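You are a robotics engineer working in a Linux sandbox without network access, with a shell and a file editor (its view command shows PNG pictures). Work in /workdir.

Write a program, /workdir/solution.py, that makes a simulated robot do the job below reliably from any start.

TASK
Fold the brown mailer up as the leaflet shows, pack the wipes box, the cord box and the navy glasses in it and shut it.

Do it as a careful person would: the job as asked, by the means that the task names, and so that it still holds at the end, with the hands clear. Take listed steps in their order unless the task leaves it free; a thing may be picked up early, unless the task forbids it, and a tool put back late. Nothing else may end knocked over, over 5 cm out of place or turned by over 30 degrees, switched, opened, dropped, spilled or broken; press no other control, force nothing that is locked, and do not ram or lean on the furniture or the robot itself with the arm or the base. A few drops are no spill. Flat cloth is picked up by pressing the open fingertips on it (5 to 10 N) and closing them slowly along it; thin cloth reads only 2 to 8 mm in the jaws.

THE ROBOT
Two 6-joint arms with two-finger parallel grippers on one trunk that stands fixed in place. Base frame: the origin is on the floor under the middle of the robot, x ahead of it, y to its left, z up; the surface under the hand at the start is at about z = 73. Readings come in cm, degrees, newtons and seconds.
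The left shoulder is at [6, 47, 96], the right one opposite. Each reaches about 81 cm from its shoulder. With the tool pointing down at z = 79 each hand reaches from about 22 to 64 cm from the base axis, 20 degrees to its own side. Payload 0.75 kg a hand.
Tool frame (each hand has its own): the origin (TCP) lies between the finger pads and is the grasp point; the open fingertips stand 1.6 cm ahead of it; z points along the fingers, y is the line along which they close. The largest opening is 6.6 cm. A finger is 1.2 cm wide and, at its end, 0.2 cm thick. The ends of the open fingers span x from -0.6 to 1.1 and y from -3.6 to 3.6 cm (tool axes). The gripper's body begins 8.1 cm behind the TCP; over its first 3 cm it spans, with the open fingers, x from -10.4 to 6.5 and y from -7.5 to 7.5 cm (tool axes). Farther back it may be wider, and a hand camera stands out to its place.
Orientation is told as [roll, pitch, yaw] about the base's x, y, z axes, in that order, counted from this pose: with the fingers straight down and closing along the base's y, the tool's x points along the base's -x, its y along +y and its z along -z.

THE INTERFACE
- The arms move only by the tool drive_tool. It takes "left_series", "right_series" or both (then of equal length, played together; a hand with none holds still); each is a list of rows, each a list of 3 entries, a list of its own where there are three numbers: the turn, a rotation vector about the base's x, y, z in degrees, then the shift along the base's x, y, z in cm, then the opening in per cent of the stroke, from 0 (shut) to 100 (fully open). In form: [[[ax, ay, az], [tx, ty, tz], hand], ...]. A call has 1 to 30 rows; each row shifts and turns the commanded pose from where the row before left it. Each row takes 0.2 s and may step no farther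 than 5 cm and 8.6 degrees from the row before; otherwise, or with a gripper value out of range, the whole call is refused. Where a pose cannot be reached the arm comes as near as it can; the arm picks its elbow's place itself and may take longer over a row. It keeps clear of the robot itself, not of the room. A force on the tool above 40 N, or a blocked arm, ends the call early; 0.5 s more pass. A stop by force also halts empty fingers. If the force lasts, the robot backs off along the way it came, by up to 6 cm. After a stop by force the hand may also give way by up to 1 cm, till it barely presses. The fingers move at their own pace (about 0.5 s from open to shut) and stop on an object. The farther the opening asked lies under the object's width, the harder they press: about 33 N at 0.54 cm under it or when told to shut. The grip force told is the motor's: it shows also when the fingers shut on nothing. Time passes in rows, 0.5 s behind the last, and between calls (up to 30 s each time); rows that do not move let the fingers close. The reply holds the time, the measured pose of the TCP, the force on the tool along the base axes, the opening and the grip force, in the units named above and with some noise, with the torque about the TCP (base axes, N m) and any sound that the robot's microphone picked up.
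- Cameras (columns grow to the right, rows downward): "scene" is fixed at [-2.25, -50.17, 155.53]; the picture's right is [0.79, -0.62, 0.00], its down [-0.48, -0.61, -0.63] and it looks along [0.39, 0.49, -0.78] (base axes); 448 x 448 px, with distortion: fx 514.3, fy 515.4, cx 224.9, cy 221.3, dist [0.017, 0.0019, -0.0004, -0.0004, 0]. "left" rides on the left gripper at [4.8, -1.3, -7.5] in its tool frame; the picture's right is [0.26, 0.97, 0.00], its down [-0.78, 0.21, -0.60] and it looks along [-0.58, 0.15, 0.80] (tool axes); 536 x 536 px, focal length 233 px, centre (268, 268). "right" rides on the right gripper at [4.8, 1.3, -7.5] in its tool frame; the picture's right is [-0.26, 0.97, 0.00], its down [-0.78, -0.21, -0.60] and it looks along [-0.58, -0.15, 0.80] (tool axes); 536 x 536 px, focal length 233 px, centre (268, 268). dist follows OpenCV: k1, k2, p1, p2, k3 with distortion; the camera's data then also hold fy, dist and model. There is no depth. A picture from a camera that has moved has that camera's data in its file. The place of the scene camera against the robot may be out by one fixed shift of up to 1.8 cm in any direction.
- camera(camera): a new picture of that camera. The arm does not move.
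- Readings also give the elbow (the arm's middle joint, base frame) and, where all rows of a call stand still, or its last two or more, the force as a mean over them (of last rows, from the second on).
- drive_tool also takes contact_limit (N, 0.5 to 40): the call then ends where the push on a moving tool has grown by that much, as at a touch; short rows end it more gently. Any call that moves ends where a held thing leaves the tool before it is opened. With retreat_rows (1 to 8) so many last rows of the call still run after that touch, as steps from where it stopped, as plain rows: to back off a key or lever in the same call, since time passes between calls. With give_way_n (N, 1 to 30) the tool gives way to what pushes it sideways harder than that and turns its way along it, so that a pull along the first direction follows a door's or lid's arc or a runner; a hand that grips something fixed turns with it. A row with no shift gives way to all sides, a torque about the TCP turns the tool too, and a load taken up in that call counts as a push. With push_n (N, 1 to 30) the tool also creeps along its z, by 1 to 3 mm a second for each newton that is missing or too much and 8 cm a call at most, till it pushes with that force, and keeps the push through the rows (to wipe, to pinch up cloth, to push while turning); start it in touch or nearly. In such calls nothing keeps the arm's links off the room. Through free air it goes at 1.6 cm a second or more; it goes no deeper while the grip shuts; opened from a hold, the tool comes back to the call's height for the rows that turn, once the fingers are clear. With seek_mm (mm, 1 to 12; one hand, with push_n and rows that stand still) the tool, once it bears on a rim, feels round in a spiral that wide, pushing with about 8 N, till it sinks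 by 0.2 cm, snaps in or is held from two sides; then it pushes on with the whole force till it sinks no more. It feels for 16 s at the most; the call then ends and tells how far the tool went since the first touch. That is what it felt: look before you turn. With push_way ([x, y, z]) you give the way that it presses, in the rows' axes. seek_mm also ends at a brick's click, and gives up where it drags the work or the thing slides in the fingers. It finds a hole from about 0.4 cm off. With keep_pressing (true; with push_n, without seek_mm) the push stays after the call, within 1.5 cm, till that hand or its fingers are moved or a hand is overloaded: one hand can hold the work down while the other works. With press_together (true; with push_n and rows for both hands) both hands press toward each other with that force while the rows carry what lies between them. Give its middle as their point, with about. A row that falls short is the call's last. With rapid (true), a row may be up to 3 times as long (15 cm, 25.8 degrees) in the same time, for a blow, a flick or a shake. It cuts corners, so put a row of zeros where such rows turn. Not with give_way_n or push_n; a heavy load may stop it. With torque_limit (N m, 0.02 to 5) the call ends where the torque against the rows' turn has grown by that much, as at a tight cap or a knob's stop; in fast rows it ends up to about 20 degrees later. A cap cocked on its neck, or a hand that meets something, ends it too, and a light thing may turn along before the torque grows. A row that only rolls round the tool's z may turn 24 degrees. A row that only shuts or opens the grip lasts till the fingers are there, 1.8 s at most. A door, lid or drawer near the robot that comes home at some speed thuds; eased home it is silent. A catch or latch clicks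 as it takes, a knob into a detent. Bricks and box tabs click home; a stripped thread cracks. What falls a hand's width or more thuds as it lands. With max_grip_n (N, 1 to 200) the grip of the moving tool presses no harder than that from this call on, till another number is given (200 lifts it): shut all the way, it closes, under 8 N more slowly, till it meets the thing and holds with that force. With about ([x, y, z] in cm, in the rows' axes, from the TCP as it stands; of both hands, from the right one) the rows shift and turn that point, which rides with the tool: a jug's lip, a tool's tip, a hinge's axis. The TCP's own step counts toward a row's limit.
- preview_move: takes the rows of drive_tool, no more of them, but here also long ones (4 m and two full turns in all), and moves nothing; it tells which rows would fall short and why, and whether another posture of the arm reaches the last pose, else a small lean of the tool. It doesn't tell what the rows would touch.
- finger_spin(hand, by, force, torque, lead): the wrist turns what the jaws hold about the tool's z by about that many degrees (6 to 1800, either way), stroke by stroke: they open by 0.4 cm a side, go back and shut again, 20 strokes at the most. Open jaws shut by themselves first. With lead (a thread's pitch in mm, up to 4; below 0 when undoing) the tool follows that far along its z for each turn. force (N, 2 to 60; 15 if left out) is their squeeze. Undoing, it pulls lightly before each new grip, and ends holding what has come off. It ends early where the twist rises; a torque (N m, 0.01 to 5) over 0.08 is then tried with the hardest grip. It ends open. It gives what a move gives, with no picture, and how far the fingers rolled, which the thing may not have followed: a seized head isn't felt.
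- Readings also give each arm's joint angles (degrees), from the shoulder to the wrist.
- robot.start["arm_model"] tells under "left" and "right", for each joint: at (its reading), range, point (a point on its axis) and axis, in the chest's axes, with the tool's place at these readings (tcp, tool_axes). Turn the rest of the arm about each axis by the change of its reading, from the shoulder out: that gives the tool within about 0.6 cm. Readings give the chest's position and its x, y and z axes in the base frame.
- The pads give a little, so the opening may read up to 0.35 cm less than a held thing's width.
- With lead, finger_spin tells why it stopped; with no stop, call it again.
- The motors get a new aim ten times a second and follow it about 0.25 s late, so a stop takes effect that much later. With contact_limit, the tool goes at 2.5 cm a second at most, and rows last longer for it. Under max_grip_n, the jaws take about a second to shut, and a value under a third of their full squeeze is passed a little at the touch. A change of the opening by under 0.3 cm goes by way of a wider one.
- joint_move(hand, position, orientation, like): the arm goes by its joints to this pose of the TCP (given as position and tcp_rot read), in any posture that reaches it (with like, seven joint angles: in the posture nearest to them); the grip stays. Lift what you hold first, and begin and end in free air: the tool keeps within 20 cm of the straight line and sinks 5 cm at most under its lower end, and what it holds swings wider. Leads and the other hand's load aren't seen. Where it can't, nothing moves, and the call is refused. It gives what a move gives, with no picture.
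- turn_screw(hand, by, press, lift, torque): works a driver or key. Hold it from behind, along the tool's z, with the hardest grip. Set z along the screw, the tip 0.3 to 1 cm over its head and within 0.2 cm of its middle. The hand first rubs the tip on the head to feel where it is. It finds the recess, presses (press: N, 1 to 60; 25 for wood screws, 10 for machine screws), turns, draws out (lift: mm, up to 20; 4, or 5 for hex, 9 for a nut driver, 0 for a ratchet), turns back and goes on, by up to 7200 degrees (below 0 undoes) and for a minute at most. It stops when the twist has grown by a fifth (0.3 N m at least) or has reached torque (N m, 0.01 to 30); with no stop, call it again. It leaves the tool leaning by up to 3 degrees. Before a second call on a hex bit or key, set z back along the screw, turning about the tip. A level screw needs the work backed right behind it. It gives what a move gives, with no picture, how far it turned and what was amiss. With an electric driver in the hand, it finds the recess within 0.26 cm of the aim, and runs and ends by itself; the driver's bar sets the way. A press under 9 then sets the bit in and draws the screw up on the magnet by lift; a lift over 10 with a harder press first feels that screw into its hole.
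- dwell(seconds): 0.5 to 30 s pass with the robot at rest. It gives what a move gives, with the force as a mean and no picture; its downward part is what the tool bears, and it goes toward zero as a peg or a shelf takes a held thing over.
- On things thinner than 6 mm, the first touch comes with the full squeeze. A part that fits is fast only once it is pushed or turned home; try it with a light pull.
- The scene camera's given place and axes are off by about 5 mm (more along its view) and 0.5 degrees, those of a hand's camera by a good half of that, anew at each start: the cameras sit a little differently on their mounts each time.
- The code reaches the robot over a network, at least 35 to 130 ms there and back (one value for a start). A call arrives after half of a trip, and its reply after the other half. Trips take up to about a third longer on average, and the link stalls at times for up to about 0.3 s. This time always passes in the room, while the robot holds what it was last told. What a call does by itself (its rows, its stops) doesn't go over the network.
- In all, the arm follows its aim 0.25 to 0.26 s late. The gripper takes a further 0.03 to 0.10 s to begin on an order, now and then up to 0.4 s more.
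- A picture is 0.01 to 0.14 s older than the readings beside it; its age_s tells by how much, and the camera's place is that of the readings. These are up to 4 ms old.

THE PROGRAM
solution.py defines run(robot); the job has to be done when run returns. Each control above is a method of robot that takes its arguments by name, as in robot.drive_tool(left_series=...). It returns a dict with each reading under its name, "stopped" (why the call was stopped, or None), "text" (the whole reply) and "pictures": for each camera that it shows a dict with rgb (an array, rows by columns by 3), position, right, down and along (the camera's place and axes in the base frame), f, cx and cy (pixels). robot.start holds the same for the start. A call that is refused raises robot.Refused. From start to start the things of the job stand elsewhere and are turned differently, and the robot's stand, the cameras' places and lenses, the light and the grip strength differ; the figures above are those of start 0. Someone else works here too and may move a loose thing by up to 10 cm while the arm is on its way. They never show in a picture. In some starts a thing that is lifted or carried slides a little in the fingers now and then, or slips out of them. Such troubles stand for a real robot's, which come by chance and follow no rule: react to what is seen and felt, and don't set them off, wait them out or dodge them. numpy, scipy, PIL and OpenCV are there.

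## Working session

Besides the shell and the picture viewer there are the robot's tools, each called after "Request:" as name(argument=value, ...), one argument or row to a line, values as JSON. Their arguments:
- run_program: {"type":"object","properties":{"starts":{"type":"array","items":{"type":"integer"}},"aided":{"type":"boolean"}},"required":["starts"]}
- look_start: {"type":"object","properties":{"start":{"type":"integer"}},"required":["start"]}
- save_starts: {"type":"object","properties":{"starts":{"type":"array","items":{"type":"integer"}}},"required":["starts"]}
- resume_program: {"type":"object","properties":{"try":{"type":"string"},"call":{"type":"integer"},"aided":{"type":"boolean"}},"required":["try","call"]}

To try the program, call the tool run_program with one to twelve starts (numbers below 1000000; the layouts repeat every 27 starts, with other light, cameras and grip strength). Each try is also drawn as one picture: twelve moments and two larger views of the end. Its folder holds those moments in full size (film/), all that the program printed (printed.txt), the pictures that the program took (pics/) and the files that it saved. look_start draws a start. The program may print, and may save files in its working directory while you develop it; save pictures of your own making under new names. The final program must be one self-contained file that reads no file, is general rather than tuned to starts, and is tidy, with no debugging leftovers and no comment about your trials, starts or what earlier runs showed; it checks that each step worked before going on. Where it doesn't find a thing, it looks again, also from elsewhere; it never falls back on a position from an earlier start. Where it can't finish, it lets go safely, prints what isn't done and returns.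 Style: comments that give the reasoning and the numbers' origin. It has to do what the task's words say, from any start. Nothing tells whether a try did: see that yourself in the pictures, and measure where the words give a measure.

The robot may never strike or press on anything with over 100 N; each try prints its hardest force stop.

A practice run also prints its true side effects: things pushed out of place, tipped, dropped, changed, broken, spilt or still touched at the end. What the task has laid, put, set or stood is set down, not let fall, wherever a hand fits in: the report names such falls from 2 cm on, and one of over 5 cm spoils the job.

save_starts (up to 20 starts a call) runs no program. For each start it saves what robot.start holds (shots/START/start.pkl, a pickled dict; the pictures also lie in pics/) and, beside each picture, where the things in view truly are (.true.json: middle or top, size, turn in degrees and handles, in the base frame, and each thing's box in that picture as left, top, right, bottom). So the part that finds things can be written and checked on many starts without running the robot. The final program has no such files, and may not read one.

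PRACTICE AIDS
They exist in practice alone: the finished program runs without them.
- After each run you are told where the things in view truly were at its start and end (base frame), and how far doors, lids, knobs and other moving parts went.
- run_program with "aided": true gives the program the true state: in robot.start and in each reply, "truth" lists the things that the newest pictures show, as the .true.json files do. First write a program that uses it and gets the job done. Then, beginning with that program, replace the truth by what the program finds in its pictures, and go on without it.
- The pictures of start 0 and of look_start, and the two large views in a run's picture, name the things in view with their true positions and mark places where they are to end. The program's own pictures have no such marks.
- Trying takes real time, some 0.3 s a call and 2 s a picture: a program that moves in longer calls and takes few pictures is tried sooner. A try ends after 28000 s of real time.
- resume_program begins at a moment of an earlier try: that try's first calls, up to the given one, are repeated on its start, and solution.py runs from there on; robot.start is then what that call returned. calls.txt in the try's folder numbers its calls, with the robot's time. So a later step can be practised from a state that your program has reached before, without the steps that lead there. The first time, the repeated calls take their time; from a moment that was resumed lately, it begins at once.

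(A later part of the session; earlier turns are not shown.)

Request:
run_program(
  starts=[27,28,30,31,33,34,37,38],
  aided=true,
)

```text
start 27: the program ran to its end; ended at 1320 s after 637 calls; force stops 1, the hardest at 40 N; side effects: none; picture: runs/075_start27/film.png
truly, at the start (base frame, cm): brown mailer middle [28.3, -6.7, 73.1], turned -79.0 degrees; wipes box middle [59.6, -16.7, 73.8], turned 110.0 degrees; brown mailer inside top [28.7, -6.6, 73.3], turned -79.0 degrees; cord box middle [47.1, 19.2, 73.8], turned -152.0 degrees; navy glasses middle [34.8, -34.4, 74.3], turned 35.0 degrees; brown mailer left back ear middle [34.1, 6.4, 73.1], turned to 0.0 degrees (shut 90.0, open 0.0); navy glasses right temple middle [33.9, -34.0, 73.8], turned to 87.6 degrees (shut 88.0, open 0.0); navy glasses left temple middle [34.7, -33.4, 73.2], turned to 85.0 degrees (shut 85.0, open 0.0); brown mailer left lid wing middle [42.4, 7.2, 73.1], turned to 0.0 degrees (shut 90.0, open 0.0); brown mailer left outer wall middle [25.9, 6.1, 73.1], turned to -0.0 degrees (shut 90.0, open 0.0); brown mailer back wall middle [36.5, -5.1, 73.1], turned to -0.0 degrees (shut 90.0, open 0.0); brown mailer left wall top middle [25.2, 9.5, 73.1], turned to -0.0 degrees (shut 90.0, open 0.0); brown mailer right inner wall middle [32.1, -26.2, 73.1], turned to -0.0 degrees (shut 90.0, open 0.0); brown mailer lid middle [44.5, -3.6, 73.1], turned to -0.0 degrees (shut 90.0, open 0.0); brown mailer left inner wall middle [24.6, 12.9, 73.1], turned to -0.0 degrees (shut 90.0, open 0.0); brown mailer right wall top middle [31.4, -22.9, 73.1], turned to -0.0 degrees (shut 90.0, open 0.0)
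truly, at the end (base frame, cm): brown mailer right wall top middle [39.8, -7.8, 79.4], turned to 93.4 degrees (shut 90.0, open 0.0); brown mailer left wall top middle [40.0, 11.2, 79.4], turned to 91.3 degrees (shut 90.0, open 0.0); brown mailer right outer wall middle [39.8, -8.2, 76.3], turned to 89.6 degrees (shut 90.0, open 0.0); brown mailer right lid wing middle [40.0, -6.5, 77.0], turned to 103.0 degrees (shut 90.0, open 0.0); brown mailer left outer wall middle [40.0, 11.6, 76.3], turned to 89.6 degrees (shut 90.0, open 0.0); brown mailer right inner wall middle [39.8, -7.4, 76.3], turned to 85.9 degrees (shut 90.0, open 0.0); brown mailer left lid wing middle [40.1, 10.1, 76.9], turned to 97.5 degrees (shut 90.0, open 0.0); brown mailer right front ear middle [36.7, -7.8, 76.3], turned to 89.4 degrees (shut 90.0, open 0.0); brown mailer left inner wall middle [40.0, 10.8, 76.4], turned to 88.0 degrees (shut 90.0, open 0.0); brown mailer left front ear middle [36.8, 11.2, 76.3], turned to 89.4 degrees (shut 90.0, open 0.0); brown mailer lid middle [39.9, 1.7, 79.2], turned to 91.4 degrees (shut 90.0, open 0.0); brown mailer back wall middle [45.0, 1.7, 76.3], turned to 91.2 degrees (shut 90.0, open 0.0); brown mailer tuck flap middle [35.0, 1.7, 76.2], turned to 88.0 degrees (shut 90.0, open 0.0); brown mailer front wall middle [34.5, 1.7, 76.3], turned to 85.1 degrees (shut 90.0, open 0.0); leaflet middle [76.5, 1.7, 86.3], turned -90.0 degrees; sun stick middle [26.3, -51.5, 74.2], turned -94.0 degrees
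truly, parts that move: brown mailer left back ear turns from 90 (shut) to 0 (open) degrees: 0 at the start, -75.5 to 164 on the way, 89.5 at the end; navy glasses right temple turns from 88 (shut) to 0 (open) degrees: 87.6 at the start, 87.4 to 87.6 on the way, 87.6 at the end; navy glasses left temple turns from 85 (shut) to 0 (open) degrees: 85 at the start, 84.4 to 85 on the way, 85 at the end; brown mailer left lid wing turns from 90 (shut) to 0 (open) degrees: 0 at the start, 0 to 172 on the way, 97.5 at the end; brown mailer left outer wall turns from 90 (shut) to 0 (open) degrees: -0 at the start, -0.1 to 90.4 on the way, 89.6 at the end; brown mailer back wall turns from 90 (shut) to 0 (open) degrees: -0 at the start, -0 to 162 on the way, 91.2 at the end; brown mailer left wall top turns from 90 (shut) to 0 (open) degrees: -0 at the start, -0.5 to 98.7 on the way, 91.3 at the end; brown mailer right inner wall turns from 90 (shut) to 0 (open) degrees: -0 at the start, -0.4 to 109.5 on the way, 85.9 at the end
END 1320s real 2174s; halted the mailer has got away from the holding hand raise_front(1,) 1 pack('wipes box',) 1 ! pack('cord box',) 1

start 28: the program ran to its end; ended at 1289 s after 618 calls; force stops 0; side effects: none; picture: runs/075_start28/film.png
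truly, at the start (base frame, cm): brown mailer middle [31.5, 7.3, 73.1], turned -117.0 degrees; wipes box middle [56.3, -20.2, 73.8], turned 22.0 degrees; brown mailer inside top [31.9, 7.1, 73.3], turned -117.0 degrees; cord box middle [53.8, 30.1, 73.8], turned 8.0 degrees; navy glasses middle [35.1, -21.1, 74.3], turned -18.0 degrees; brown mailer left outer wall middle [37.4, 18.9, 73.1], turned to -0.0 degrees (shut 90.0, open 0.0); brown mailer left back ear middle [44.1, 14.0, 73.1], turned to 0.0 degrees (shut 90.0, open 0.0); brown mailer left wall top middle [39.0, 22.0, 73.1], turned to -0.0 degrees (shut 90.0, open 0.0); brown mailer right back ear middle [33.4, -6.9, 73.1], turned to 0.0 degrees (shut 90.0, open 0.0); brown mailer left inner wall middle [40.6, 25.0, 73.1], turned to -0.0 degrees (shut 90.0, open 0.0); brown mailer right lid wing middle [41.1, -10.0, 73.1], turned to 0.0 degrees (shut 90.0, open 0.0); brown mailer left front ear middle [29.6, 21.5, 73.1], turned to -0.0 degrees (shut 90.0, open 0.0); navy glasses right temple middle [34.9, -20.1, 73.8], turned to 87.6 degrees (shut 88.0, open 0.0); brown mailer back wall middle [38.9, 3.5, 73.1], turned to -0.0 degrees (shut 90.0, open 0.0); navy glasses left temple middle [35.8, -20.3, 73.2], turned to 85.0 degrees (shut 85.0, open 0.0); brown mailer right outer wall middle [25.6, -4.3, 73.1], turned to -0.0 degrees (shut 90.0, open 0.0)
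truly, at the end (base frame, cm): brown mailer left wall top middle [38.2, 13.0, 79.4], turned to 94.8 degrees (shut 90.0, open 0.0); brown mailer right wall top middle [38.8, -6.1, 79.4], turned to 93.5 degrees (shut 90.0, open 0.0); brown mailer left outer wall middle [38.2, 13.3, 76.3], turned to 89.6 degrees (shut 90.0, open 0.0); brown mailer right outer wall middle [38.8, -6.4, 76.3], turned to 89.6 degrees (shut 90.0, open 0.0); brown mailer left lid wing middle [38.6, 11.9, 76.9], turned to 96.5 degrees (shut 90.0, open 0.0); brown mailer right lid wing middle [39.0, -4.8, 77.0], turned to 100.6 degrees (shut 90.0, open 0.0); brown mailer left inner wall middle [38.3, 12.6, 76.3], turned to 84.5 degrees (shut 90.0, open 0.0); brown mailer right inner wall middle [38.7, -5.7, 76.3], turned to 85.9 degrees (shut 90.0, open 0.0); brown mailer lid middle [38.7, 3.5, 79.2], turned to 93.0 degrees (shut 90.0, open 0.0); brown mailer back wall middle [43.7, 3.6, 76.3], turned to 89.7 degrees (shut 90.0, open 0.0); brown mailer front wall middle [33.4, 3.3, 76.3], turned to 89.9 degrees (shut 90.0, open 0.0); brown mailer tuck flap middle [33.7, 3.3, 76.2], turned to 86.5 degrees (shut 90.0, open 0.0); sun stick middle [26.3, -36.5, 74.2], turned -94.0 degrees; orange sunglasses middle [34.6, -39.9, 73.9], turned -87.0 degrees; blue tray middle [49.5, -40.0, 74.7], turned -90.0 degrees; strap tin middle [26.3, -46.5, 74.0], turned -90.0 degrees
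truly, parts that move: brown mailer left outer wall turns from 90 (shut) to 0 (open) degrees: -0 at the start, -0.1 to 90.4 on the way, 89.6 at the end; brown mailer left back ear turns from 90 (shut) to 0 (open) degrees: 0 at the start, -76.9 to 161.6 on the way, 89.4 at the end; brown mailer left wall top turns from 90 (shut) to 0 (open) degrees: -0 at the start, -0.1 to 95.3 on the way, 94.8 at the end; brown mailer right back ear turns from 90 (shut) to 0 (open) degrees: 0 at the start, -76.9 to 158 on the way, 89.4 at the end; brown mailer left inner wall turns from 90 (shut) to 0 (open) degrees: -0 at the start, -0.1 to 110.7 on the way, 84.5 at the end; brown mailer right lid wing turns from 90 (shut) to 0 (open) degrees: 0 at the start, -1.5 to 172 on the way, 100.6 at the end; brown mailer left front ear turns from 90 (shut) to 0 (open) degrees: -0 at the start, -73.2 to 172 on the way, 89.5 at the end; navy glasses right temple turns from 88 (shut) to 0 (open) degrees: 87.6 at the start, 87.4 to 87.7 on the way, 87.6 at the end
END 1288s real 2216s; ! pack('wipes box',) 1 shut_lid(-1,) 1

start 30: the program ran to its end; ended at 838 s after 411 calls; force stops 0; side effects: order box is still touched; picture: runs/075_start30/film.png
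truly, at the start (base frame, cm): brown mailer middle [27.5, -12.6, 73.1], turned -57.0 degrees; wipes box middle [51.7, -40.2, 73.8], turned -166.0 degrees; brown mailer inside top [27.8, -12.4, 73.3], turned -57.0 degrees; cord box middle [39.5, 16.8, 73.8], turned 77.0 degrees; navy glasses middle [34.6, -40.8, 74.3], turned -25.0 degrees; brown mailer left back ear middle [28.0, 1.7, 73.1], turned to 0.0 degrees (shut 90.0, open 0.0); brown mailer left outer wall middle [20.4, -1.7, 73.1], turned to -0.0 degrees (shut 90.0, open 0.0); brown mailer back wall middle [34.5, -8.1, 73.1], turned to -0.0 degrees (shut 90.0, open 0.0); brown mailer left lid wing middle [35.3, 5.5, 73.1], turned to 0.0 degrees (shut 90.0, open 0.0); brown mailer left wall top middle [18.5, 1.2, 73.1], turned to -0.0 degrees (shut 90.0, open 0.0); brown mailer lid middle [41.3, -3.7, 73.1], turned to -0.0 degrees (shut 90.0, open 0.0); brown mailer left inner wall middle [16.7, 4.1, 73.1], turned to -0.0 degrees (shut 90.0, open 0.0); brown mailer front wall middle [20.5, -17.1, 73.1], turned to 0.0 degrees (shut 90.0, open 0.0); brown mailer tuck flap middle [47.8, 0.5, 73.1], turned to -0.0 degrees (shut 90.0, open 0.0); brown mailer right back ear middle [40.7, -18.1, 73.1], turned to 0.0 degrees (shut 90.0, open 0.0); brown mailer right lid wing middle [47.3, -13.0, 73.1], turned to 0.0 degrees (shut 90.0, open 0.0)
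truly, at the end (base frame, cm): brown mailer middle [38.0, -3.1, 73.1], turned -94.0 degrees; wipes box middle [51.7, -40.2, 73.8], turned -166.0 degrees; brown mailer inside top [38.4, -3.1, 73.3], turned -94.0 degrees; cord box middle [54.2, 15.6, 73.8], turned 48.0 degrees; navy glasses middle [34.6, -40.8, 74.3], turned -25.0 degrees; brown mailer front wall middle [32.8, -2.8, 76.3], turned to 89.4 degrees (shut 90.0, open 0.0); brown mailer left front ear middle [35.6, 6.5, 76.2], turned to 91.1 degrees (shut 90.0, open 0.0); brown mailer back wall middle [43.2, -3.4, 76.3], turned to 87.7 degrees (shut 90.0, open 0.0); brown mailer left back ear middle [41.6, 6.4, 76.2], turned to 85.0 degrees (shut 90.0, open 0.0); brown mailer left outer wall middle [38.8, 9.9, 73.2], turned to 0.1 degrees (shut 90.0, open 0.0); brown mailer lid middle [45.1, -3.5, 84.1], turned to -18.9 degrees (shut 90.0, open 0.0); brown mailer left wall top middle [39.0, 13.4, 73.2], turned to 0.3 degrees (shut 90.0, open 0.0); brown mailer right front ear middle [34.4, -12.4, 76.2], turned to 88.7 degrees (shut 90.0, open 0.0); brown mailer right lid wing middle [44.4, -14.5, 84.1], turned to 0.9 degrees (shut 90.0, open 0.0); brown mailer right back ear middle [40.4, -12.9, 76.2], turned to 85.8 degrees (shut 90.0, open 0.0); brown mailer left lid wing middle [45.8, 7.5, 84.1], turned to 0.0 degrees (shut 90.0, open 0.0)
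truly, parts that move: brown mailer left back ear turns from 90 (shut) to 0 (open) degrees: 0 at the start, -76 to 157.5 on the way, 85 at the end; brown mailer left outer wall turns from 90 (shut) to 0 (open) degrees: -0 at the start, -0.3 to 2.9 on the way, 0.1 at the end; brown mailer back wall turns from 90 (shut) to 0 (open) degrees: -0 at the start, -0 to 162.1 on the way, 87.7 at the end; brown mailer left lid wing turns from 90 (shut) to 0 (open) degrees: 0 at the start, 0 to 0.2 on the way, 0 at the end; brown mailer left wall top turns from 90 (shut) to 0 (open) degrees: -0 at the start, -1 to 0.8 on the way, 0.3 at the end; brown mailer lid turns from 90 (shut) to 0 (open) degrees: -0 at the start, -46.6 to 40.1 on the way, -18.9 at the end; brown mailer left inner wall turns from 90 (shut) to 0 (open) degrees: -0 at the start, -0 to 1.1 on the way, 0.6 at the end; brown mailer front wall turns from 90 (shut) to 0 (open) degrees: 0 at the start, 0 to 160.8 on the way, 89.4 at the end
ABORT the step 'roll side' failed 4 times 838s real 1454s; roll_side(-1,) 1 roll_side(-1,) 2 roll_side(-1,) 3

start 31: the program ran to its end; ended at 1203 s after 560 calls; force stops 0; side effects: none; picture: runs/075_start31/film.png
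truly, at the start (base frame, cm): brown mailer middle [37.3, -12.8, 73.1], turned -51.0 degrees; wipes box middle [60.6, -25.8, 73.8], turned 96.0 degrees; brown mailer inside top [37.6, -12.6, 73.3], turned -51.0 degrees; cord box middle [60.7, 23.6, 73.8], turned -169.0 degrees; navy glasses middle [37.2, -36.1, 74.3], turned 5.0 degrees; brown mailer left wall top middle [27.0, 0.1, 73.1], turned to -0.0 degrees (shut 90.0, open 0.0); brown mailer left inner wall middle [24.9, 2.7, 73.1], turned to -0.0 degrees (shut 90.0, open 0.0); brown mailer left outer wall middle [29.2, -2.6, 73.1], turned to -0.0 degrees (shut 90.0, open 0.0); brown mailer left back ear middle [36.4, 1.5, 73.1], turned to 0.0 degrees (shut 90.0, open 0.0); brown mailer right front ear middle [38.3, -27.1, 73.1], turned to -0.0 degrees (shut 90.0, open 0.0); navy glasses right temple middle [36.6, -35.2, 73.8], turned to 87.6 degrees (shut 88.0, open 0.0); brown mailer front wall middle [30.9, -18.0, 73.1], turned to 0.0 degrees (shut 90.0, open 0.0); brown mailer left front ear middle [23.6, -8.7, 73.1], turned to -0.0 degrees (shut 90.0, open 0.0); navy glasses left temple middle [37.6, -35.1, 73.2], turned to 85.0 degrees (shut 85.0, open 0.0); brown mailer left lid wing middle [43.3, 6.0, 73.1], turned to 0.0 degrees (shut 90.0, open 0.0); brown mailer right outer wall middle [45.4, -23.0, 73.1], turned to -0.0 degrees (shut 90.0, open 0.0)
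truly, at the end (base frame, cm): brown mailer left wall top middle [39.5, 11.3, 79.4], turned to 94.9 degrees (shut 90.0, open 0.0); brown mailer right wall top middle [40.0, -7.8, 79.4], turned to 93.9 degrees (shut 90.0, open 0.0); brown mailer left outer wall middle [39.5, 11.6, 76.3], turned to 89.6 degrees (shut 90.0, open 0.0); brown mailer right outer wall middle [40.0, -8.1, 76.3], turned to 89.6 degrees (shut 90.0, open 0.0); brown mailer left lid wing middle [39.7, 10.2, 76.9], turned to 97.2 degrees (shut 90.0, open 0.0); brown mailer right lid wing middle [40.1, -6.4, 77.0], turned to 103.0 degrees (shut 90.0, open 0.0); brown mailer left inner wall middle [39.5, 10.9, 76.3], turned to 84.5 degrees (shut 90.0, open 0.0); brown mailer right inner wall middle [40.0, -7.4, 76.3], turned to 85.4 degrees (shut 90.0, open 0.0); brown mailer right front ear middle [36.9, -7.8, 76.3], turned to 89.4 degrees (shut 90.0, open 0.0); brown mailer left front ear middle [36.3, 11.2, 76.3], turned to 89.4 degrees (shut 90.0, open 0.0); brown mailer lid middle [39.8, 1.8, 79.2], turned to 91.4 degrees (shut 90.0, open 0.0); brown mailer back wall middle [44.8, 1.9, 76.3], turned to 91.2 degrees (shut 90.0, open 0.0); brown mailer tuck flap middle [34.9, 1.6, 76.2], turned to 88.0 degrees (shut 90.0, open 0.0); brown mailer front wall middle [34.3, 1.6, 76.3], turned to 85.1 degrees (shut 90.0, open 0.0); sun stick middle [31.3, -51.5, 74.2], turned -94.0 degrees; leaflet middle [79.9, -4.8, 86.3], turned -93.0 degrees
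truly, parts that move: brown mailer left wall top turns from 90 (shut) to 0 (open) degrees: -0 at the start, -0.2 to 95 on the way, 94.9 at the end; brown mailer left inner wall turns from 90 (shut) to 0 (open) degrees: -0 at the start, -0.1 to 110.8 on the way, 84.5 at the end; brown mailer left outer wall turns from 90 (shut) to 0 (open) degrees: -0 at the start, -0.1 to 90.4 on the way, 89.6 at the end; brown mailer left back ear turns from 90 (shut) to 0 (open) degrees: 0 at the start, -76.3 to 158.3 on the way, 89.5 at the end; brown mailer right front ear turns from 90 (shut) to 0 (open) degrees: -0 at the start, -73.6 to 172 on the way, 89.4 at the end; navy glasses right temple turns from 88 (shut) to 0 (open) degrees: 87.6 at the start, 87.4 to 87.7 on the way, 87.6 at the end; brown mailer front wall turns from 90 (shut) to 0 (open) degrees: 0 at the start, 0 to 159.9 on the way, 85.1 at the end; brown mailer left front ear turns from 90 (shut) to 0 (open) degrees: -0 at the start, -73.6 to 172 on the way, 89.4 at the end
END 1202s real 1999s;

start 33: the program ran to its end; ended at 898 s after 428 calls; force stops 0; side effects: order box is still touched; picture: runs/075_start33/film.png
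truly, at the start (base frame, cm): brown mailer middle [33.1, 7.9, 73.1], turned -111.0 degrees; wipes box middle [52.9, -18.6, 73.8], turned 24.0 degrees; brown mailer inside top [33.5, 7.7, 73.3], turned -111.0 degrees; cord box middle [54.8, 22.9, 73.8], turned 107.0 degrees; navy glasses middle [29.0, -20.0, 74.3], turned 15.0 degrees; brown mailer left wall top middle [39.0, 23.2, 73.1], turned to -0.0 degrees (shut 90.0, open 0.0); brown mailer left inner wall middle [40.2, 26.4, 73.1], turned to -0.0 degrees (shut 90.0, open 0.0); brown mailer left outer wall middle [37.8, 20.0, 73.1], turned to -0.0 degrees (shut 90.0, open 0.0); brown mailer left back ear middle [44.9, 15.9, 73.1], turned to 0.0 degrees (shut 90.0, open 0.0); brown mailer left front ear middle [29.7, 21.8, 73.1], turned to -0.0 degrees (shut 90.0, open 0.0); brown mailer left lid wing middle [52.4, 12.2, 73.1], turned to 0.0 degrees (shut 90.0, open 0.0); navy glasses right temple middle [28.3, -19.2, 73.8], turned to 87.6 degrees (shut 88.0, open 0.0); navy glasses left temple middle [29.2, -19.0, 73.2], turned to 85.0 degrees (shut 85.0, open 0.0); brown mailer right inner wall middle [25.9, -10.7, 73.1], turned to -0.0 degrees (shut 90.0, open 0.0); brown mailer right wall top middle [27.1, -7.5, 73.1], turned to -0.0 degrees (shut 90.0, open 0.0); brown mailer right back ear middle [36.5, -6.1, 73.1], turned to 0.0 degrees (shut 90.0, open 0.0)
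truly, at the end (base frame, cm): brown mailer middle [37.8, -1.5, 73.1], turned -93.0 degrees; wipes box middle [50.8, -19.2, 73.8], turned 24.0 degrees; brown mailer inside top [38.2, -1.6, 73.3], turned -93.0 degrees; cord box middle [54.8, 22.9, 73.8], turned 107.0 degrees; navy glasses middle [62.3, -25.7, 74.3], turned -1.0 degrees; brown mailer left front ear middle [35.3, 7.9, 76.2], turned to 94.5 degrees (shut 90.0, open 0.0); brown mailer front wall middle [32.6, -1.3, 76.3], turned to 88.5 degrees (shut 90.0, open 0.0); brown mailer left back ear middle [41.3, 7.9, 76.2], turned to 85.8 degrees (shut 90.0, open 0.0); brown mailer back wall middle [43.0, -1.8, 76.3], turned to 88.3 degrees (shut 90.0, open 0.0); brown mailer left outer wall middle [38.5, 11.4, 73.2], turned to 0.1 degrees (shut 90.0, open 0.0); brown mailer lid middle [44.8, -1.9, 84.1], turned to -18.6 degrees (shut 90.0, open 0.0); brown mailer left wall top middle [38.7, 14.9, 73.2], turned to 0.3 degrees (shut 90.0, open 0.0); brown mailer right front ear middle [34.3, -10.9, 76.2], turned to 88.8 degrees (shut 90.0, open 0.0); brown mailer right lid wing middle [44.2, -12.9, 84.1], turned to 0.9 degrees (shut 90.0, open 0.0); brown mailer right back ear middle [40.2, -11.2, 76.2], turned to 88.5 degrees (shut 90.0, open 0.0); brown mailer left lid wing middle [45.4, 9.1, 84.1], turned to -0.1 degrees (shut 90.0, open 0.0)
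truly, parts that move: brown mailer left wall top turns from 90 (shut) to 0 (open) degrees: -0 at the start, -1 to 0.8 on the way, 0.3 at the end; brown mailer left inner wall turns from 90 (shut) to 0 (open) degrees: -0 at the start, -0 to 1.2 on the way, 0.6 at the end; brown mailer left outer wall turns from 90 (shut) to 0 (open) degrees: -0 at the start, -0.3 to 3.1 on the way, 0.1 at the end; brown mailer left back ear turns from 90 (shut) to 0 (open) degrees: 0 at the start, -75.1 to 158.9 on the way, 85.8 at the end; brown mailer left front ear turns from 90 (shut) to 0 (open) degrees: -0 at the start, -76.3 to 172 on the way, 94.5 at the end; brown mailer left lid wing turns from 90 (shut) to 0 (open) degrees: 0 at the start, -0.1 to 9.8 on the way, -0.1 at the end; navy glasses right temple turns from 88 (shut) to 0 (open) degrees: 87.6 at the start, 87.5 to 87.7 on the way, 87.6 at the end; navy glasses left temple turns from 85 (shut) to 0 (open) degrees: 85 at the start, 84.8 to 85 on the way, 85 at the end
ABORT the step 'roll side' failed 4 times 898s real 1533s; ! fold_ear(-1, 'front') 1 ! fold_ear(-1, 'front') 2 roll_side(-1,) 1 roll_side(-1,) 2 roll_side(-1,) 3

start 34: the program ran to its end; ended at 576 s after 285 calls; force stops 0; side effects: none; picture: runs/075_start34/film.png
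truly, at the start (base frame, cm): brown mailer middle [36.9, 0.6, 73.1], turned -86.0 degrees; wipes box middle [55.8, -18.5, 73.8], turned 157.0 degrees; brown mailer inside top [37.3, 0.6, 73.3], turned -86.0 degrees; cord box middle [47.9, 25.5, 73.8], turned 55.0 degrees; navy glasses middle [28.9, -30.7, 74.3], turned 6.0 degrees; brown mailer right inner wall middle [38.1, -19.3, 73.1], turned to -0.0 degrees (shut 90.0, open 0.0); brown mailer right wall top middle [37.9, -15.9, 73.1], turned to -0.0 degrees (shut 90.0, open 0.0); brown mailer right outer wall middle [37.7, -12.4, 73.1], turned to -0.0 degrees (shut 90.0, open 0.0); brown mailer right front ear middle [29.4, -11.7, 73.1], turned to -0.0 degrees (shut 90.0, open 0.0); brown mailer right back ear middle [45.7, -10.6, 73.1], turned to 0.0 degrees (shut 90.0, open 0.0); brown mailer left outer wall middle [36.0, 13.6, 73.1], turned to -0.0 degrees (shut 90.0, open 0.0); brown mailer left wall top middle [35.8, 17.0, 73.1], turned to -0.0 degrees (shut 90.0, open 0.0); brown mailer left front ear middle [28.0, 11.8, 73.1], turned to -0.0 degrees (shut 90.0, open 0.0); navy glasses right temple middle [28.2, -29.9, 73.8], turned to 87.6 degrees (shut 88.0, open 0.0); navy glasses left temple middle [29.2, -29.8, 73.2], turned to 85.0 degrees (shut 85.0, open 0.0); brown mailer left inner wall middle [35.6, 20.4, 73.1], turned to -0.0 degrees (shut 90.0, open 0.0)
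truly, at the end (base frame, cm): brown mailer middle [39.3, 0.9, 73.1], turned -89.0 degrees; wipes box middle [55.8, -18.5, 73.8], turned 157.0 degrees; brown mailer inside top [39.7, 0.9, 73.3], turned -89.0 degrees; cord box middle [51.3, 25.9, 73.8], turned 54.0 degrees; navy glasses middle [28.9, -30.7, 74.3], turned 6.0 degrees; brown mailer left lid wing middle [47.8, 12.1, 83.7], turned to 1.3 degrees (shut 90.0, open 0.0); brown mailer right lid wing middle [48.3, -9.9, 83.7], turned to 0.1 degrees (shut 90.0, open 0.0); brown mailer right back ear middle [43.0, -8.6, 76.5], turned to 87.2 degrees (shut 90.0, open 0.0); brown mailer right front ear middle [36.0, -8.4, 76.5], turned to 95.2 degrees (shut 90.0, open 0.0); brown mailer left back ear middle [46.1, 12.4, 75.9], turned to -35.5 degrees (shut 90.0, open 0.0); brown mailer right inner wall middle [39.7, -18.9, 73.2], turned to 0.9 degrees (shut 90.0, open 0.0); brown mailer tuck flap middle [51.9, 1.2, 90.5], turned to -1.0 degrees (shut 90.0, open 0.0); brown mailer right wall top middle [39.6, -15.6, 73.2], turned to 0.5 degrees (shut 90.0, open 0.0); brown mailer left inner wall middle [38.9, 20.8, 73.2], turned to -0.1 degrees (shut 90.0, open 0.0); brown mailer left wall top middle [39.0, 17.4, 73.2], turned to 0.7 degrees (shut 90.0, open 0.0); brown mailer left front ear middle [32.0, 12.1, 75.9], turned to -36.0 degrees (shut 90.0, open 0.0)
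truly, parts that move: brown mailer right inner wall turns from 90 (shut) to 0 (open) degrees: -0 at the start, -0 to 1.3 on the way, 0.9 at the end; brown mailer right wall top turns from 90 (shut) to 0 (open) degrees: -0 at the start, -1.1 to 0.7 on the way, 0.5 at the end; brown mailer right outer wall turns from 90 (shut) to 0 (open) degrees: -0 at the start, -0.1 to 4.2 on the way, 0.1 at the end; brown mailer right front ear turns from 90 (shut) to 0 (open) degrees: -0 at the start, -71.5 to 172 on the way, 95.2 at the end; brown mailer right back ear turns from 90 (shut) to 0 (open) degrees: 0 at the start, -73.1 to 160.9 on the way, 87.2 at the end; brown mailer left outer wall turns from 90 (shut) to 0 (open) degrees: -0 at the start, -0.1 to 3.5 on the way, 0 at the end; brown mailer left wall top turns from 90 (shut) to 0 (open) degrees: -0 at the start, -0 to 0.7 on the way, 0.7 at the end; brown mailer left front ear turns from 90 (shut) to 0 (open) degrees: -0 at the start, -71.5 to 0.1 on the way, -36 at the end
ABORT the step 'fold ear' failed 4 times 576s real 947s; ! fold_ear(1, 'back') 1 ! fold_ear(1, 'back') 2 ! fold_ear(1, 'back') 3 !

start 37: the program ran to its end; ended at 956 s after 445 calls; force stops 0; side effects: order box is still touched; picture: runs/075_start37/film.png
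truly, at the start (base frame, cm): brown mailer middle [36.7, 7.7, 73.1], turned -77.0 degrees; wipes box middle [51.0, -13.2, 73.8], turned -22.0 degrees; brown mailer inside top [37.1, 7.8, 73.3], turned -77.0 degrees; cord box middle [57.3, 25.1, 73.8], turned -134.0 degrees; navy glasses middle [36.4, -24.9, 74.3], turned -1.0 degrees; brown mailer right inner wall middle [41.2, -11.7, 73.1], turned to -0.0 degrees (shut 90.0, open 0.0); brown mailer right front ear middle [31.4, -5.6, 73.1], turned to -0.0 degrees (shut 90.0, open 0.0); navy glasses right temple middle [35.9, -24.0, 73.8], turned to 87.6 degrees (shut 88.0, open 0.0); brown mailer right wall top middle [40.4, -8.4, 73.1], turned to -0.0 degrees (shut 90.0, open 0.0); navy glasses left temple middle [36.9, -24.1, 73.2], turned to 85.0 degrees (shut 85.0, open 0.0); brown mailer right outer wall middle [39.6, -5.0, 73.1], turned to -0.0 degrees (shut 90.0, open 0.0); brown mailer left back ear middle [42.0, 21.0, 73.1], turned to 0.0 degrees (shut 90.0, open 0.0); brown mailer left wall top middle [33.0, 23.8, 73.1], turned to -0.0 degrees (shut 90.0, open 0.0); brown mailer left outer wall middle [33.8, 20.4, 73.1], turned to -0.0 degrees (shut 90.0, open 0.0); brown mailer left inner wall middle [32.2, 27.1, 73.1], turned to -0.0 degrees (shut 90.0, open 0.0); brown mailer left lid wing middle [50.2, 22.1, 73.1], turned to 0.0 degrees (shut 90.0, open 0.0)
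truly, at the end (base frame, cm): brown mailer middle [38.6, 5.0, 73.1], turned -90.0 degrees; wipes box middle [48.6, -13.6, 73.8], turned -14.0 degrees; brown mailer inside top [39.0, 5.0, 73.3], turned -90.0 degrees; cord box middle [61.0, 27.9, 73.8], turned -179.0 degrees; navy glasses middle [36.4, -24.9, 74.3], turned -1.0 degrees; brown mailer left inner wall middle [38.6, 14.1, 76.3], turned to 85.0 degrees (shut 90.0, open 0.0); brown mailer front wall middle [33.4, 5.0, 76.3], turned to 90.2 degrees (shut 90.0, open 0.0); brown mailer left outer wall middle [38.6, 14.8, 76.3], turned to 89.6 degrees (shut 90.0, open 0.0); brown mailer left front ear middle [35.7, 14.5, 76.1], turned to 89.5 degrees (shut 90.0, open 0.0); brown mailer left back ear middle [41.5, 14.5, 76.2], turned to 89.4 degrees (shut 90.0, open 0.0); brown mailer back wall middle [43.8, 5.0, 76.3], turned to 88.9 degrees (shut 90.0, open 0.0); brown mailer left wall top middle [38.6, 14.5, 79.4], turned to 94.3 degrees (shut 90.0, open 0.0); brown mailer lid middle [45.6, 5.0, 84.1], turned to -19.0 degrees (shut 90.0, open 0.0); brown mailer right front ear middle [35.7, -4.6, 76.1], turned to 88.9 degrees (shut 90.0, open 0.0); brown mailer right lid wing middle [45.5, -6.0, 84.1], turned to 0.0 degrees (shut 90.0, open 0.0); brown mailer right back ear middle [41.5, -4.6, 76.2], turned to 87.6 degrees (shut 90.0, open 0.0)
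truly, parts that move: brown mailer right inner wall turns from 90 (shut) to 0 (open) degrees: -0 at the start, -0.4 to 139 on the way, 75.9 at the end; brown mailer right front ear turns from 90 (shut) to 0 (open) degrees: -0 at the start, -74.9 to 172 on the way, 88.9 at the end; navy glasses right temple turns from 88 (shut) to 0 (open) degrees: 87.6 at the start, 87.6 to 87.6 on the way, 87.6 at the end; brown mailer right wall top turns from 90 (shut) to 0 (open) degrees: -0 at the start, -1 to 60.8 on the way, 34.5 at the end; navy glasses left temple turns from 85 (shut) to 0 (open) degrees: 85 at the start, 85 to 85 on the way, 85 at the end; brown mailer right outer wall turns from 90 (shut) to 0 (open) degrees: -0 at the start, -0.6 to 90.5 on the way, 56.1 at the end; brown mailer left back ear turns from 90 (shut) to 0 (open) degrees: 0 at the start, -76 to 157.4 on the way, 89.4 at the end; brown mailer left wall top turns from 90 (shut) to 0 (open) degrees: -0 at the start, -0.4 to 99.3 on the way, 94.3 at the end
ABORT the step 'roll side' failed 4 times 956s real 1697s; roll_side(-1,) 1 roll_side(-1,) 2 roll_side(-1,) 3

start 38: the program ran to its end; ended at 1110 s after 573 calls; force stops 0; side effects: none; picture: runs/075_start38/film.png
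truly, at the start (base frame, cm): brown mailer middle [33.2, -4.8, 73.1], turned -96.0 degrees; wipes box middle [50.6, -30.5, 73.8], turned 26.0 degrees; brown mailer inside top [33.6, -4.8, 73.3], turned -96.0 degrees; cord box middle [65.1, 10.6, 73.8], turned 89.0 degrees; navy glasses middle [34.5, -35.0, 74.3], turned 31.0 degrees; brown mailer left front ear middle [26.3, 7.8, 73.1], turned to -0.0 degrees (shut 90.0, open 0.0); brown mailer left outer wall middle [34.6, 8.2, 73.1], turned to -0.0 degrees (shut 90.0, open 0.0); brown mailer front wall middle [25.0, -3.9, 73.1], turned to -0.0 degrees (shut 90.0, open 0.0); brown mailer left wall top middle [34.9, 11.6, 73.1], turned to -0.0 degrees (shut 90.0, open 0.0); navy glasses right temple middle [33.6, -34.5, 73.8], turned to 87.6 degrees (shut 88.0, open 0.0); navy glasses left temple middle [34.4, -34.0, 73.2], turned to 85.0 degrees (shut 85.0, open 0.0); brown mailer left inner wall middle [35.3, 15.0, 73.1], turned to -0.0 degrees (shut 90.0, open 0.0); brown mailer left back ear middle [42.6, 6.1, 73.1], turned to 0.0 degrees (shut 90.0, open 0.0); brown mailer back wall middle [41.5, -5.6, 73.1], turned to -0.0 degrees (shut 90.0, open 0.0); brown mailer right inner wall middle [31.2, -24.6, 73.1], turned to -0.0 degrees (shut 90.0, open 0.0); brown mailer right back ear middle [40.1, -17.3, 73.1], turned to 0.0 degrees (shut 90.0, open 0.0)
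truly, at the end (base frame, cm): brown mailer middle [39.5, 1.1, 73.1], turned -88.0 degrees; wipes box middle [39.9, -2.5, 74.1], turned -178.0 degrees; brown mailer inside top [39.9, 1.1, 73.3], turned -88.0 degrees; cord box middle [65.1, 10.6, 73.8], turned 89.0 degrees; navy glasses middle [34.5, -35.0, 74.3], turned 31.0 degrees; brown mailer right lid wing middle [47.0, -9.6, 84.1], turned to 0.0 degrees (shut 90.0, open 0.0); brown mailer left lid wing middle [46.0, 12.4, 84.1], turned to 1.0 degrees (shut 90.0, open 0.0); brown mailer right wall top middle [39.8, -8.4, 79.4], turned to 94.1 degrees (shut 90.0, open 0.0); brown mailer left wall top middle [39.1, 10.6, 79.4], turned to 93.6 degrees (shut 90.0, open 0.0); brown mailer right outer wall middle [39.8, -8.7, 76.3], turned to 89.6 degrees (shut 90.0, open 0.0); brown mailer tuck flap middle [49.3, 1.5, 91.4], turned to -0.6 degrees (shut 90.0, open 0.0); brown mailer right inner wall middle [39.8, -8.0, 76.3], turned to 85.2 degrees (shut 90.0, open 0.0); brown mailer right back ear middle [42.8, -8.3, 76.2], turned to 89.4 degrees (shut 90.0, open 0.0); brown mailer right front ear middle [36.8, -8.5, 76.3], turned to 89.4 degrees (shut 90.0, open 0.0); brown mailer left outer wall middle [39.1, 11.0, 76.3], turned to 89.6 degrees (shut 90.0, open 0.0); brown mailer left back ear middle [42.0, 10.7, 76.2], turned to 89.4 degrees (shut 90.0, open 0.0)
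truly, parts that move: brown mailer left front ear turns from 90 (shut) to 0 (open) degrees: -0 at the start, -73.8 to 172 on the way, 89.4 at the end; brown mailer left outer wall turns from 90 (shut) to 0 (open) degrees: -0 at the start, -0.1 to 90 on the way, 89.6 at the end; brown mailer front wall turns from 90 (shut) to 0 (open) degrees: -0 at the start, -0 to 159.9 on the way, 87.2 at the end; brown mailer left wall top turns from 90 (shut) to 0 (open) degrees: -0 at the start, -1 to 99 on the way, 93.6 at the end; navy glasses right temple turns from 88 (shut) to 0 (open) degrees: 87.6 at the start, 87.6 to 87.6 on the way, 87.6 at the end; navy glasses left temple turns from 85 (shut) to 0 (open) degrees: 85 at the start, 85 to 85 on the way, 85 at the end; brown mailer left inner wall turns from 90 (shut) to 0 (open) degrees: -0 at the start, -0.1 to 110.3 on the way, 85.8 at the end; brown mailer left back ear turns from 90 (shut) to 0 (open) degrees: 0 at the start, -75.8 to 158.6 on the way, 89.4 at the end
ABORT the step 'pack' failed 4 times 1110s real 1783s; ! raise_front(1,) 1 the cord box was not found pack('cord box',) 1 the cord box was not found pack('cord box',) 2 the cord box was not found pack('cord box',) 3 the cord box was not found
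```

```bash
cd /workdir; cat r; ./r 75_30 '.' 400 170 | sed -n '/right_wall\|lift_side/,$p' | head -70
```

```text
#!/bin/bash
# r RUN_START [from-regex] [lines]
f=$(ls runs/$(printf %03d ${1%_*})_start${1#*_}/rep.txt)
sed -n "/${2:-.}/,\$p" $f | grep -v 'look: |$' | head -${3:-30} | cut -c1-${4:-170}
260 == right_wall(-1, 'front') 0 t549 |
264 gripped: r p[-2.9 -9.4 3.9] e[0.1 -0.2 0. ] F[-1 -4 0] g0.2 | feR=92
267 pushed: r p[-2.3 -9.5 3.5] e[0. 0. 0.] F[-2 -5 2] g0.17 | f=88 feR=90
274 look fit0.78 err(0.0,0.1,-0) : |
274 == right_wall(-1, 'back') 0 t573 |
276 gripped: r p[3.3 -9.5 3.8] e[-0. -0.3 -0.1] F[-1 -3 4] g0.17 | beR=91
279 pushed: r p[2.2 -9.6 3.2] e[0. 0. 0.] F[1 0 -7] g0.17 | b=89
286 look fit0.82 err(0.0,0.1,-0) : | beR=86
286 == lift_side(-1,) 0 t595 |
290 touch: r p[-1.6 -20. 0.8] e[0.1 0.2 0.2] F[-3 -3 10] g6.6 |
292 up: r p[-1.6 -17.4 4.2] e[0.2 -0.1 0.1] F[-5 -10 8] g6.6 | tR=9 iR=44
299 look fit0.81 err(0.0,0.1,0) : | M(38.4,-2.9,-1.3) tR=-0 iR=18
299 == raise_side(-1,) 0 t624 |
305 65: r p[-0.5 -4.4 7.6] e[0. 0.9 0.1] F[-1 2 13] g6.45 | f=90 beR=88 feR=110 oR=77 tR=12 iR=106
311 look fit0.81 err(0.0,-0.1,0) tR+39 iR-42: | beR=86 feR=88 oR=29 tR=3 iR=59
311 == roll_side(-1,) 0 t654 |
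315 86: r p[-1.2 -9.8 7.1] e[0.3 0.2 0.2] F[-2 -3 1] g3.88 | beR=89 oR=84 tR=7 iR=83
317 5.5: r p[-0.9 -8.9 5. ] e[0. 0.2 -0.1] F[-1 -1 4] g3.7 | feR=90 oR=88 tR=11 iR=120
318 1.3: r p[0.2 -8.3 1.5] e[0.2 0.6 0.2] F[-2 -1 2] g3.65 | oR=90 iR=140
319 pinched: r p[-0.2 -9.6 1.4] e[-0.1 -0.1 -0.6] F[3 9 -6] g0.85 | M(38.2,-3.1,-2.3) tR=58 iR=122
320 slid: r p[0. -9.5 0.8] e[-0.2 -0. 0.2] F[-9 -8 24] g0.85 | tR=62 iR=118
321 eased: r p[0.1 -9.3 0.6] e[-0.1 0.1 -0.1] F[-1 0 -1] g2.17 | tR=53
323 pinched: r p[-0.2 -9.6 1.8] e[-0.1 -0.1 -0.2] F[2 6 0] g0.85 | tR=58 iR=122
324 slid: r p[0.2 -9.5 0.9] e[-0. -0.1 0.3] F[-8 -8 22] g0.9 | tR=61 iR=119
325 eased: r p[0.3 -9.2 0.9] e[0.1 0.2 0.2] F[-1 0 0] g2.17 | tR=53 iR=117
327 pinched: r p[-0.2 -9.6 1.7] e[-0.1 -0.1 -0.3] F[2 6 0] g0.85 | tR=58 iR=122
328 slid: r p[0.2 -9.6 0.8] e[-0.1 -0.1 0.2] F[-7 -6 20] g0.9 | tR=61 iR=119
329 eased: r p[0.3 -9.4 0.7] e[0. 0.1 -0. ] F[-1 0 -1] g2.2 | tR=54
337 look fit0.82 err(0.1,0.2,0) tR-26 iR+20: | beR=86 oR=52 tR=33 iR=76
337 == roll_side(-1,) 1 t702 |
340 86: r p[-1.2 -7.7 6.1] e[0.1 -0.2 -0. ] F[-1 -3 1] g5.53 | beR=89 oR=88
341 over: r p[-1.2 -8.9 4.9] e[-0.2 -0.3 -0.4] F[0 -1 3] g3.6 | oR=83 tR=38 iR=90
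342 5.5: r p[-1.2 -8.9 5. ] e[-0.3 0.2 -0.2] F[-1 0 2] g3.7 | tR=35 iR=95
343 1.3: r p[-0. -8.8 1.3] e[-0.1 0.1 -0. ] F[-1 -1 1] g3.7 | oR=89 tR=46 iR=111
344 pinched: r p[-0.3 -9.7 1.3] e[-0.2 -0.3 -0.7] F[2 10 -2] g0.85 | oR=90 tR=58 iR=121
345 slid: r p[-0.2 -9.7 0.9] e[-0.4 -0.3 0.3] F[-9 -9 25] g0.88 | tR=61 iR=119
346 eased: r p[-0.1 -9.4 0.8] e[-0.3 0.1 0.1] F[-1 0 0] g2.17 | tR=53 iR=117
348 pinched: r p[-0.4 -9.8 1.7] e[-0.3 -0.3 -0.3] F[3 7 0] g0.85 | tR=58 iR=122
349 slid: r p[-0. -9.7 0.8] e[-0.3 -0.3 0.2] F[-9 -9 24] g0.85 | tR=61 iR=119
350 eased: r p[0. -9.4 0.8] e[-0.2 0.1 0.1] F[0 0 0] g2.17 | tR=56 iR=115
352 pinched: r p[-0.4 -9.8 1.7] e[-0.3 -0.3 -0.3] F[2 7 0] g0.85 | tR=58 iR=122
353 slid: r p[-0. -9.8 0.4] e[-0.3 -0.3 -0.2] F[-5 -5 17] g0.93 | tR=61 iR=119
354 eased: r p[0.1 -9.6 0.5] e[-0.1 -0.1 -0.2] F[0 1 -1] g2.2 | tR=54
362 look fit0.83 err(0.1,0.2,0) oR-6 tR-26 iR+20: | M(38.1,-3.1,-3.2) beR=86 oR=56 tR=34 iR=77
362 == roll_side(-1,) 2 t747 |
365 86: r p[-1.2 -7.7 6.1] e[0.1 -0.2 -0.1] F[-1 -2 1] g5.6 | beR=89 oR=88
366 over: r p[-1.3 -8.9 4.9] e[-0.3 -0.3 -0.5] F[0 0 3] g3.6 | oR=83 tR=38 iR=91
367 5.5: r p[-1.3 -8.8 4.9] e[-0.4 0.2 -0.3] F[-1 -1 3] g3.73 | tR=36 iR=95
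368 1.3: r p[0. -8.7 1.1] e[-0. 0.2 -0.2] F[-2 -2 1] g3.6 | oR=89 tR=45 iR=112
369 pinched: r p[-0.3 -9.7 1.3] e[-0.2 -0.2 -0.7] F[3 9 -1] g0.82 | oR=90 tR=58 iR=121
370 slid: r p[-0.2 -9.7 1. ] e[-0.4 -0.2 0.4] F[-12 -12 29] g0.85 | tR=61 iR=119
371 eased: r p[-0.1 -9.3 0.7] e[-0.3 0.1 -0. ] F[-1 0 -1] g2.25 | tR=52
373 pinched: r p[-0.4 -9.7 1.6] e[-0.3 -0.3 -0.4] F[3 7 0] g0.85 | tR=58 iR=122
374 slid: r p[-0.1 -9.7 0.7] e[-0.3 -0.2 0.1] F[-9 -8 25] g0.85 | tR=65 iR=114
375 eased: r p[0.1 -9.3 0.8] e[-0.2 0.2 0.1] F[-1 0 0] g2.17 | tR=56
377 pinched: r p[-0.4 -9.7 1.6] e[-0.3 -0.3 -0.4] F[3 8 -1] g0.85 | tR=58 iR=121
378 slid: r p[-0.1 -9.7 0.8] e[-0.3 -0.2 0.2] F[-9 -9 25] g0.88 | tR=61 iR=119
379 eased: r p[0.1 -9.2 0.8] e[-0.1 0.3 0.1] F[0 1 0] g2.17 | tR=56 iR=113
387 look fit0.83 err(0.0,0.2,0) oR-6 tR-26 iR+20: | beR=86 oR=57 tR=35 iR=77
387 == roll_side(-1,) 3 t793 |
389 86: r p[-1.2 -7.6 6. ] e[0.1 -0.1 -0.2] F[-1 -4 2] g5.55 | beR=89 oR=89
390 over: r p[-1.2 -8.9 4.9] e[-0.2 -0.3 -0.5] F[0 0 2] g3.55 | oR=83 tR=39 iR=90
391 5.5: r p[-1.2 -8.9 4.9] e[-0.3 0.2 -0.3] F[-1 -2 2] g3.7 | tR=36 iR=95
392 1.3: r p[-0.1 -8.7 1.2] e[-0.2 0.2 -0.1] F[-2 -1 1] g3.7 | oR=89 tR=48 iR=109
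393 pinched: r p[-0.4 -9.7 1.3] e[-0.3 -0.3 -0.7] F[2 10 -3] g0.82 | M(38.0,-3.2,-4.1) oR=90 tR=58 iR=122
394 slid: r p[-0.2 -9.7 1.1] e[-0.5 -0.2 0.5] F[-12 -12 29] g0.85 | tR=61 iR=119
395 eased: r p[-0. -9.1 1. ] e[-0.3 0.3 0.3] F[-1 1 0] g2.25 | tR=55 iR=112
397 pinched: r p[-0.4 -9.8 1.7] e[-0.3 -0.3 -0.3] F[3 8 -1] g0.85 | tR=58 iR=121
398 slid: r p[-0. -9.7 0.8] e[-0.3 -0.2 0.2] F[-7 -8 23] g0.88 | tR=61 iR=119
399 eased: r p[0.1 -9.3 0.8] e[-0.2 0.1 0.1] F[0 1 0] g2.17 | tR=57 iR=113
```

```bash
cd /workdir && for s in runs/075_* runs/074_* runs/073_*; do echo $s; grep -A1 ' 65:' $s/rep.txt | cut -c1-170 | grep -v '^--'; done
```

```text
runs/075_start27
317 65: l p[-0.8 5.3 7.1] e[-0.3 -0. -0.5] F[-2 2 10] g6.5 | oL=88 tL=99 iL=36
323 look fit0.85 err(-0.1,-0.2,0) : | feL=89 oL=37 tL=44 iL=14
371 65: r p[-0.6 -5.2 7. ] e[-0.1 0.1 -0.5] F[-3 -3 9] g6.5 | beR=89 feR=89 oR=88 tR=98 iR=36
377 look fit0.84 err(-0.1,0.1,0) feR+6: | beR=87 oR=37 tR=43 iR=15
runs/075_start28
286 65: l p[-0.8 5.1 7.1] e[-0.3 -0.2 -0.4] F[-1 0 9] g6.5 | feL=89 oL=84 tL=58 iL=74
292 look fit0.85 err(0.0,-0.0,0) tL+7 iL-10: | oL=35 tL=36 iL=38
349 65: r p[-0.7 -5.3 7.2] e[-0.2 0. -0.3] F[-1 -1 11] g6.53 | feR=89 oR=89 tR=98 iR=38
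355 look fit0.86 err(0.1,-0.0,-0) iL+4 feR+8: | oR=37 tR=43 iR=16
runs/075_start30
305 65: r p[-0.5 -4.4 7.6] e[0. 0.9 0.1] F[-1 2 13] g6.45 | f=90 beR=88 feR=110 oR=77 tR=12 iR=106
311 look fit0.81 err(0.0,-0.1,0) tR+39 iR-42: | beR=86 feR=88 oR=29 tR=3 iR=59
runs/075_start31
283 65: l p[-1. 5.1 7. ] e[-0.5 -0.2 -0.5] F[-1 0 9] g6.48 | beL=89 oL=86 tL=68 iL=69
289 look fit0.82 err(-0.1,-0.1,0) feL+4 tL+12 iL-15: | beL=86 oL=35 tL=32 iL=30
338 65: r p[-0.7 -5.3 7.1] e[-0.2 -0. -0.4] F[0 0 9] g6.51 | beR=89 feR=91 oR=89 tR=99 iR=37
344 look fit0.84 err(-0.0,-0.0,0) tL+10 iL-9 feR+6: | beR=86 feR=89 oR=37 tR=41 iR=14
runs/075_start33
321 65: r p[-0.7 -4.7 7.6] e[-0.2 0.6 0.1] F[-1 0 12] g6.47 | f=89 feR=107 oR=78 tR=12 iR=106
327 look fit0.85 err(0.1,0.1,0) tR+38 iR-42: | beR=87 feR=87 oR=30 tR=3 iR=59
runs/075_start34
runs/075_start37
282 65: l p[-0.6 5.2 7.2] e[-0.1 -0.1 -0.3] F[0 0 9] g6.49 | M(38.5,4.7,1.1) beL=90 oL=90 tL=99 iL=35
288 look fit0.86 err(-0.0,-0.0,-0) : | beL=86 feL=89 oL=38 tL=42 iL=13
338 65: r p[-0.8 -4.9 7.7] e[-0.3 0.4 0.2] F[-1 0 14] g6.49 | f=90 feR=113 oR=76 tR=14 iR=104
344 look fit0.83 err(-0.0,-0.0,-0) tL-5 iL+5 feR+5 tR+37 iR-41: | feR=88 oR=29 tR=4 iR=58
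runs/075_start38
291 65: l p[-0.4 5.4 7.2] e[0.1 0.1 -0.3] F[1 -1 10] g6.48 | beL=89 oL=90 tL=99 iL=36
297 look fit0.85 err(-0.0,0.1,0) : | beL=86 feL=89 oL=38 tL=42 iL=13
344 65: r p[-0.6 -5.3 7.1] e[-0.1 -0. -0.4] F[-2 -2 14] g6.51 | beR=89 feR=89 oR=89 tR=99 iR=37
350 look fit0.86 err(0.0,0.3,-0) iL+4: | beR=85 oR=37 tR=41 iR=13
runs/074_start15
302 65: l p[-0.6 5.1 7.1] e[-0.1 -0.2 -0.4] F[0 -1 8] g6.5 | beL=89 oL=88 tL=98 iL=37
308 look fit0.83 err(-0.0,-0.0,-0) : | oL=37 tL=42 iL=14
355 65: r p[-0.6 -5.1 7.2] e[-0.1 0.2 -0.3] F[0 1 10] g6.5 | feR=89 oR=88 tR=98 iR=37
361 look fit0.84 err(-0.0,-0.1,-0) feR+7: | oR=37 tR=41 iR=13
runs/073_start13
275 65: r p[-0.3 -5.2 7.6] e[0.2 0.1 0.1] F[-5 -7 21] g6.47 | f=91 b=80 beR=93 oR=90 tR=76 iR=61 wR=66
281 look fit0.82 err(-0.0,-0.2,0) tR+9 iR-10 wR-19: | beR=87 oR=38 tR=28 iR=23 wR=59
runs/073_start15
306 65: l p[-0.4 5.4 8.3] e[0.1 0.1 0.8] F[-8 11 27] g6.53 | oL=90 tL=71 iL=21
312 look fit0.82 err(-0.0,-0.1,1) : | oL=38 tL=30 iL=10
runs/073_start2
263 65: l p[0.5 7. 8.8] e[0. 0. -0.] F[-1 2 2] g6.61 | beL=98 feL=98
269 look fit0.83 err(-0.0,-0.2,-0) tL-15 iL+16 feR-5: | beL=91 feL=95 oL=48 tL=4 iL=-2 wL=64
runs/073_start20
311 65: l p[-0.5 4.6 7.8] e[-0. -0.7 0.3] F[-1 -2 14] g6.41 | b=80 beL=112 oL=83 tL=13 iL=100 wL=67
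317 look fit0.83 err(0.1,0.0,0) tL+36 iL-39 wL-31: | b=79 beL=84 oL=33 tL=4 iL=56
runs/073_start24
327 65: l p[-0.4 5.4 8.2] e[0.1 0.1 0.7] F[-7 9 24] g6.53 | oL=90 tL=70 iL=21
333 look fit0.84 err(0.0,0.0,0) : | oL=38 tL=31 iL=11
runs/073_start9
319 65: l p[-0.2 5.2 7.3] e[0.3 -0.1 -0.2] F[-1 1 13] g6.5 | f=91 beL=89 oL=88 tL=76 iL=59
325 look fit0.86 err(-0.0,-0.0,-0) beL+5 tL+8 iL-9: | beL=87 oL=37 tL=30 iL=23
```

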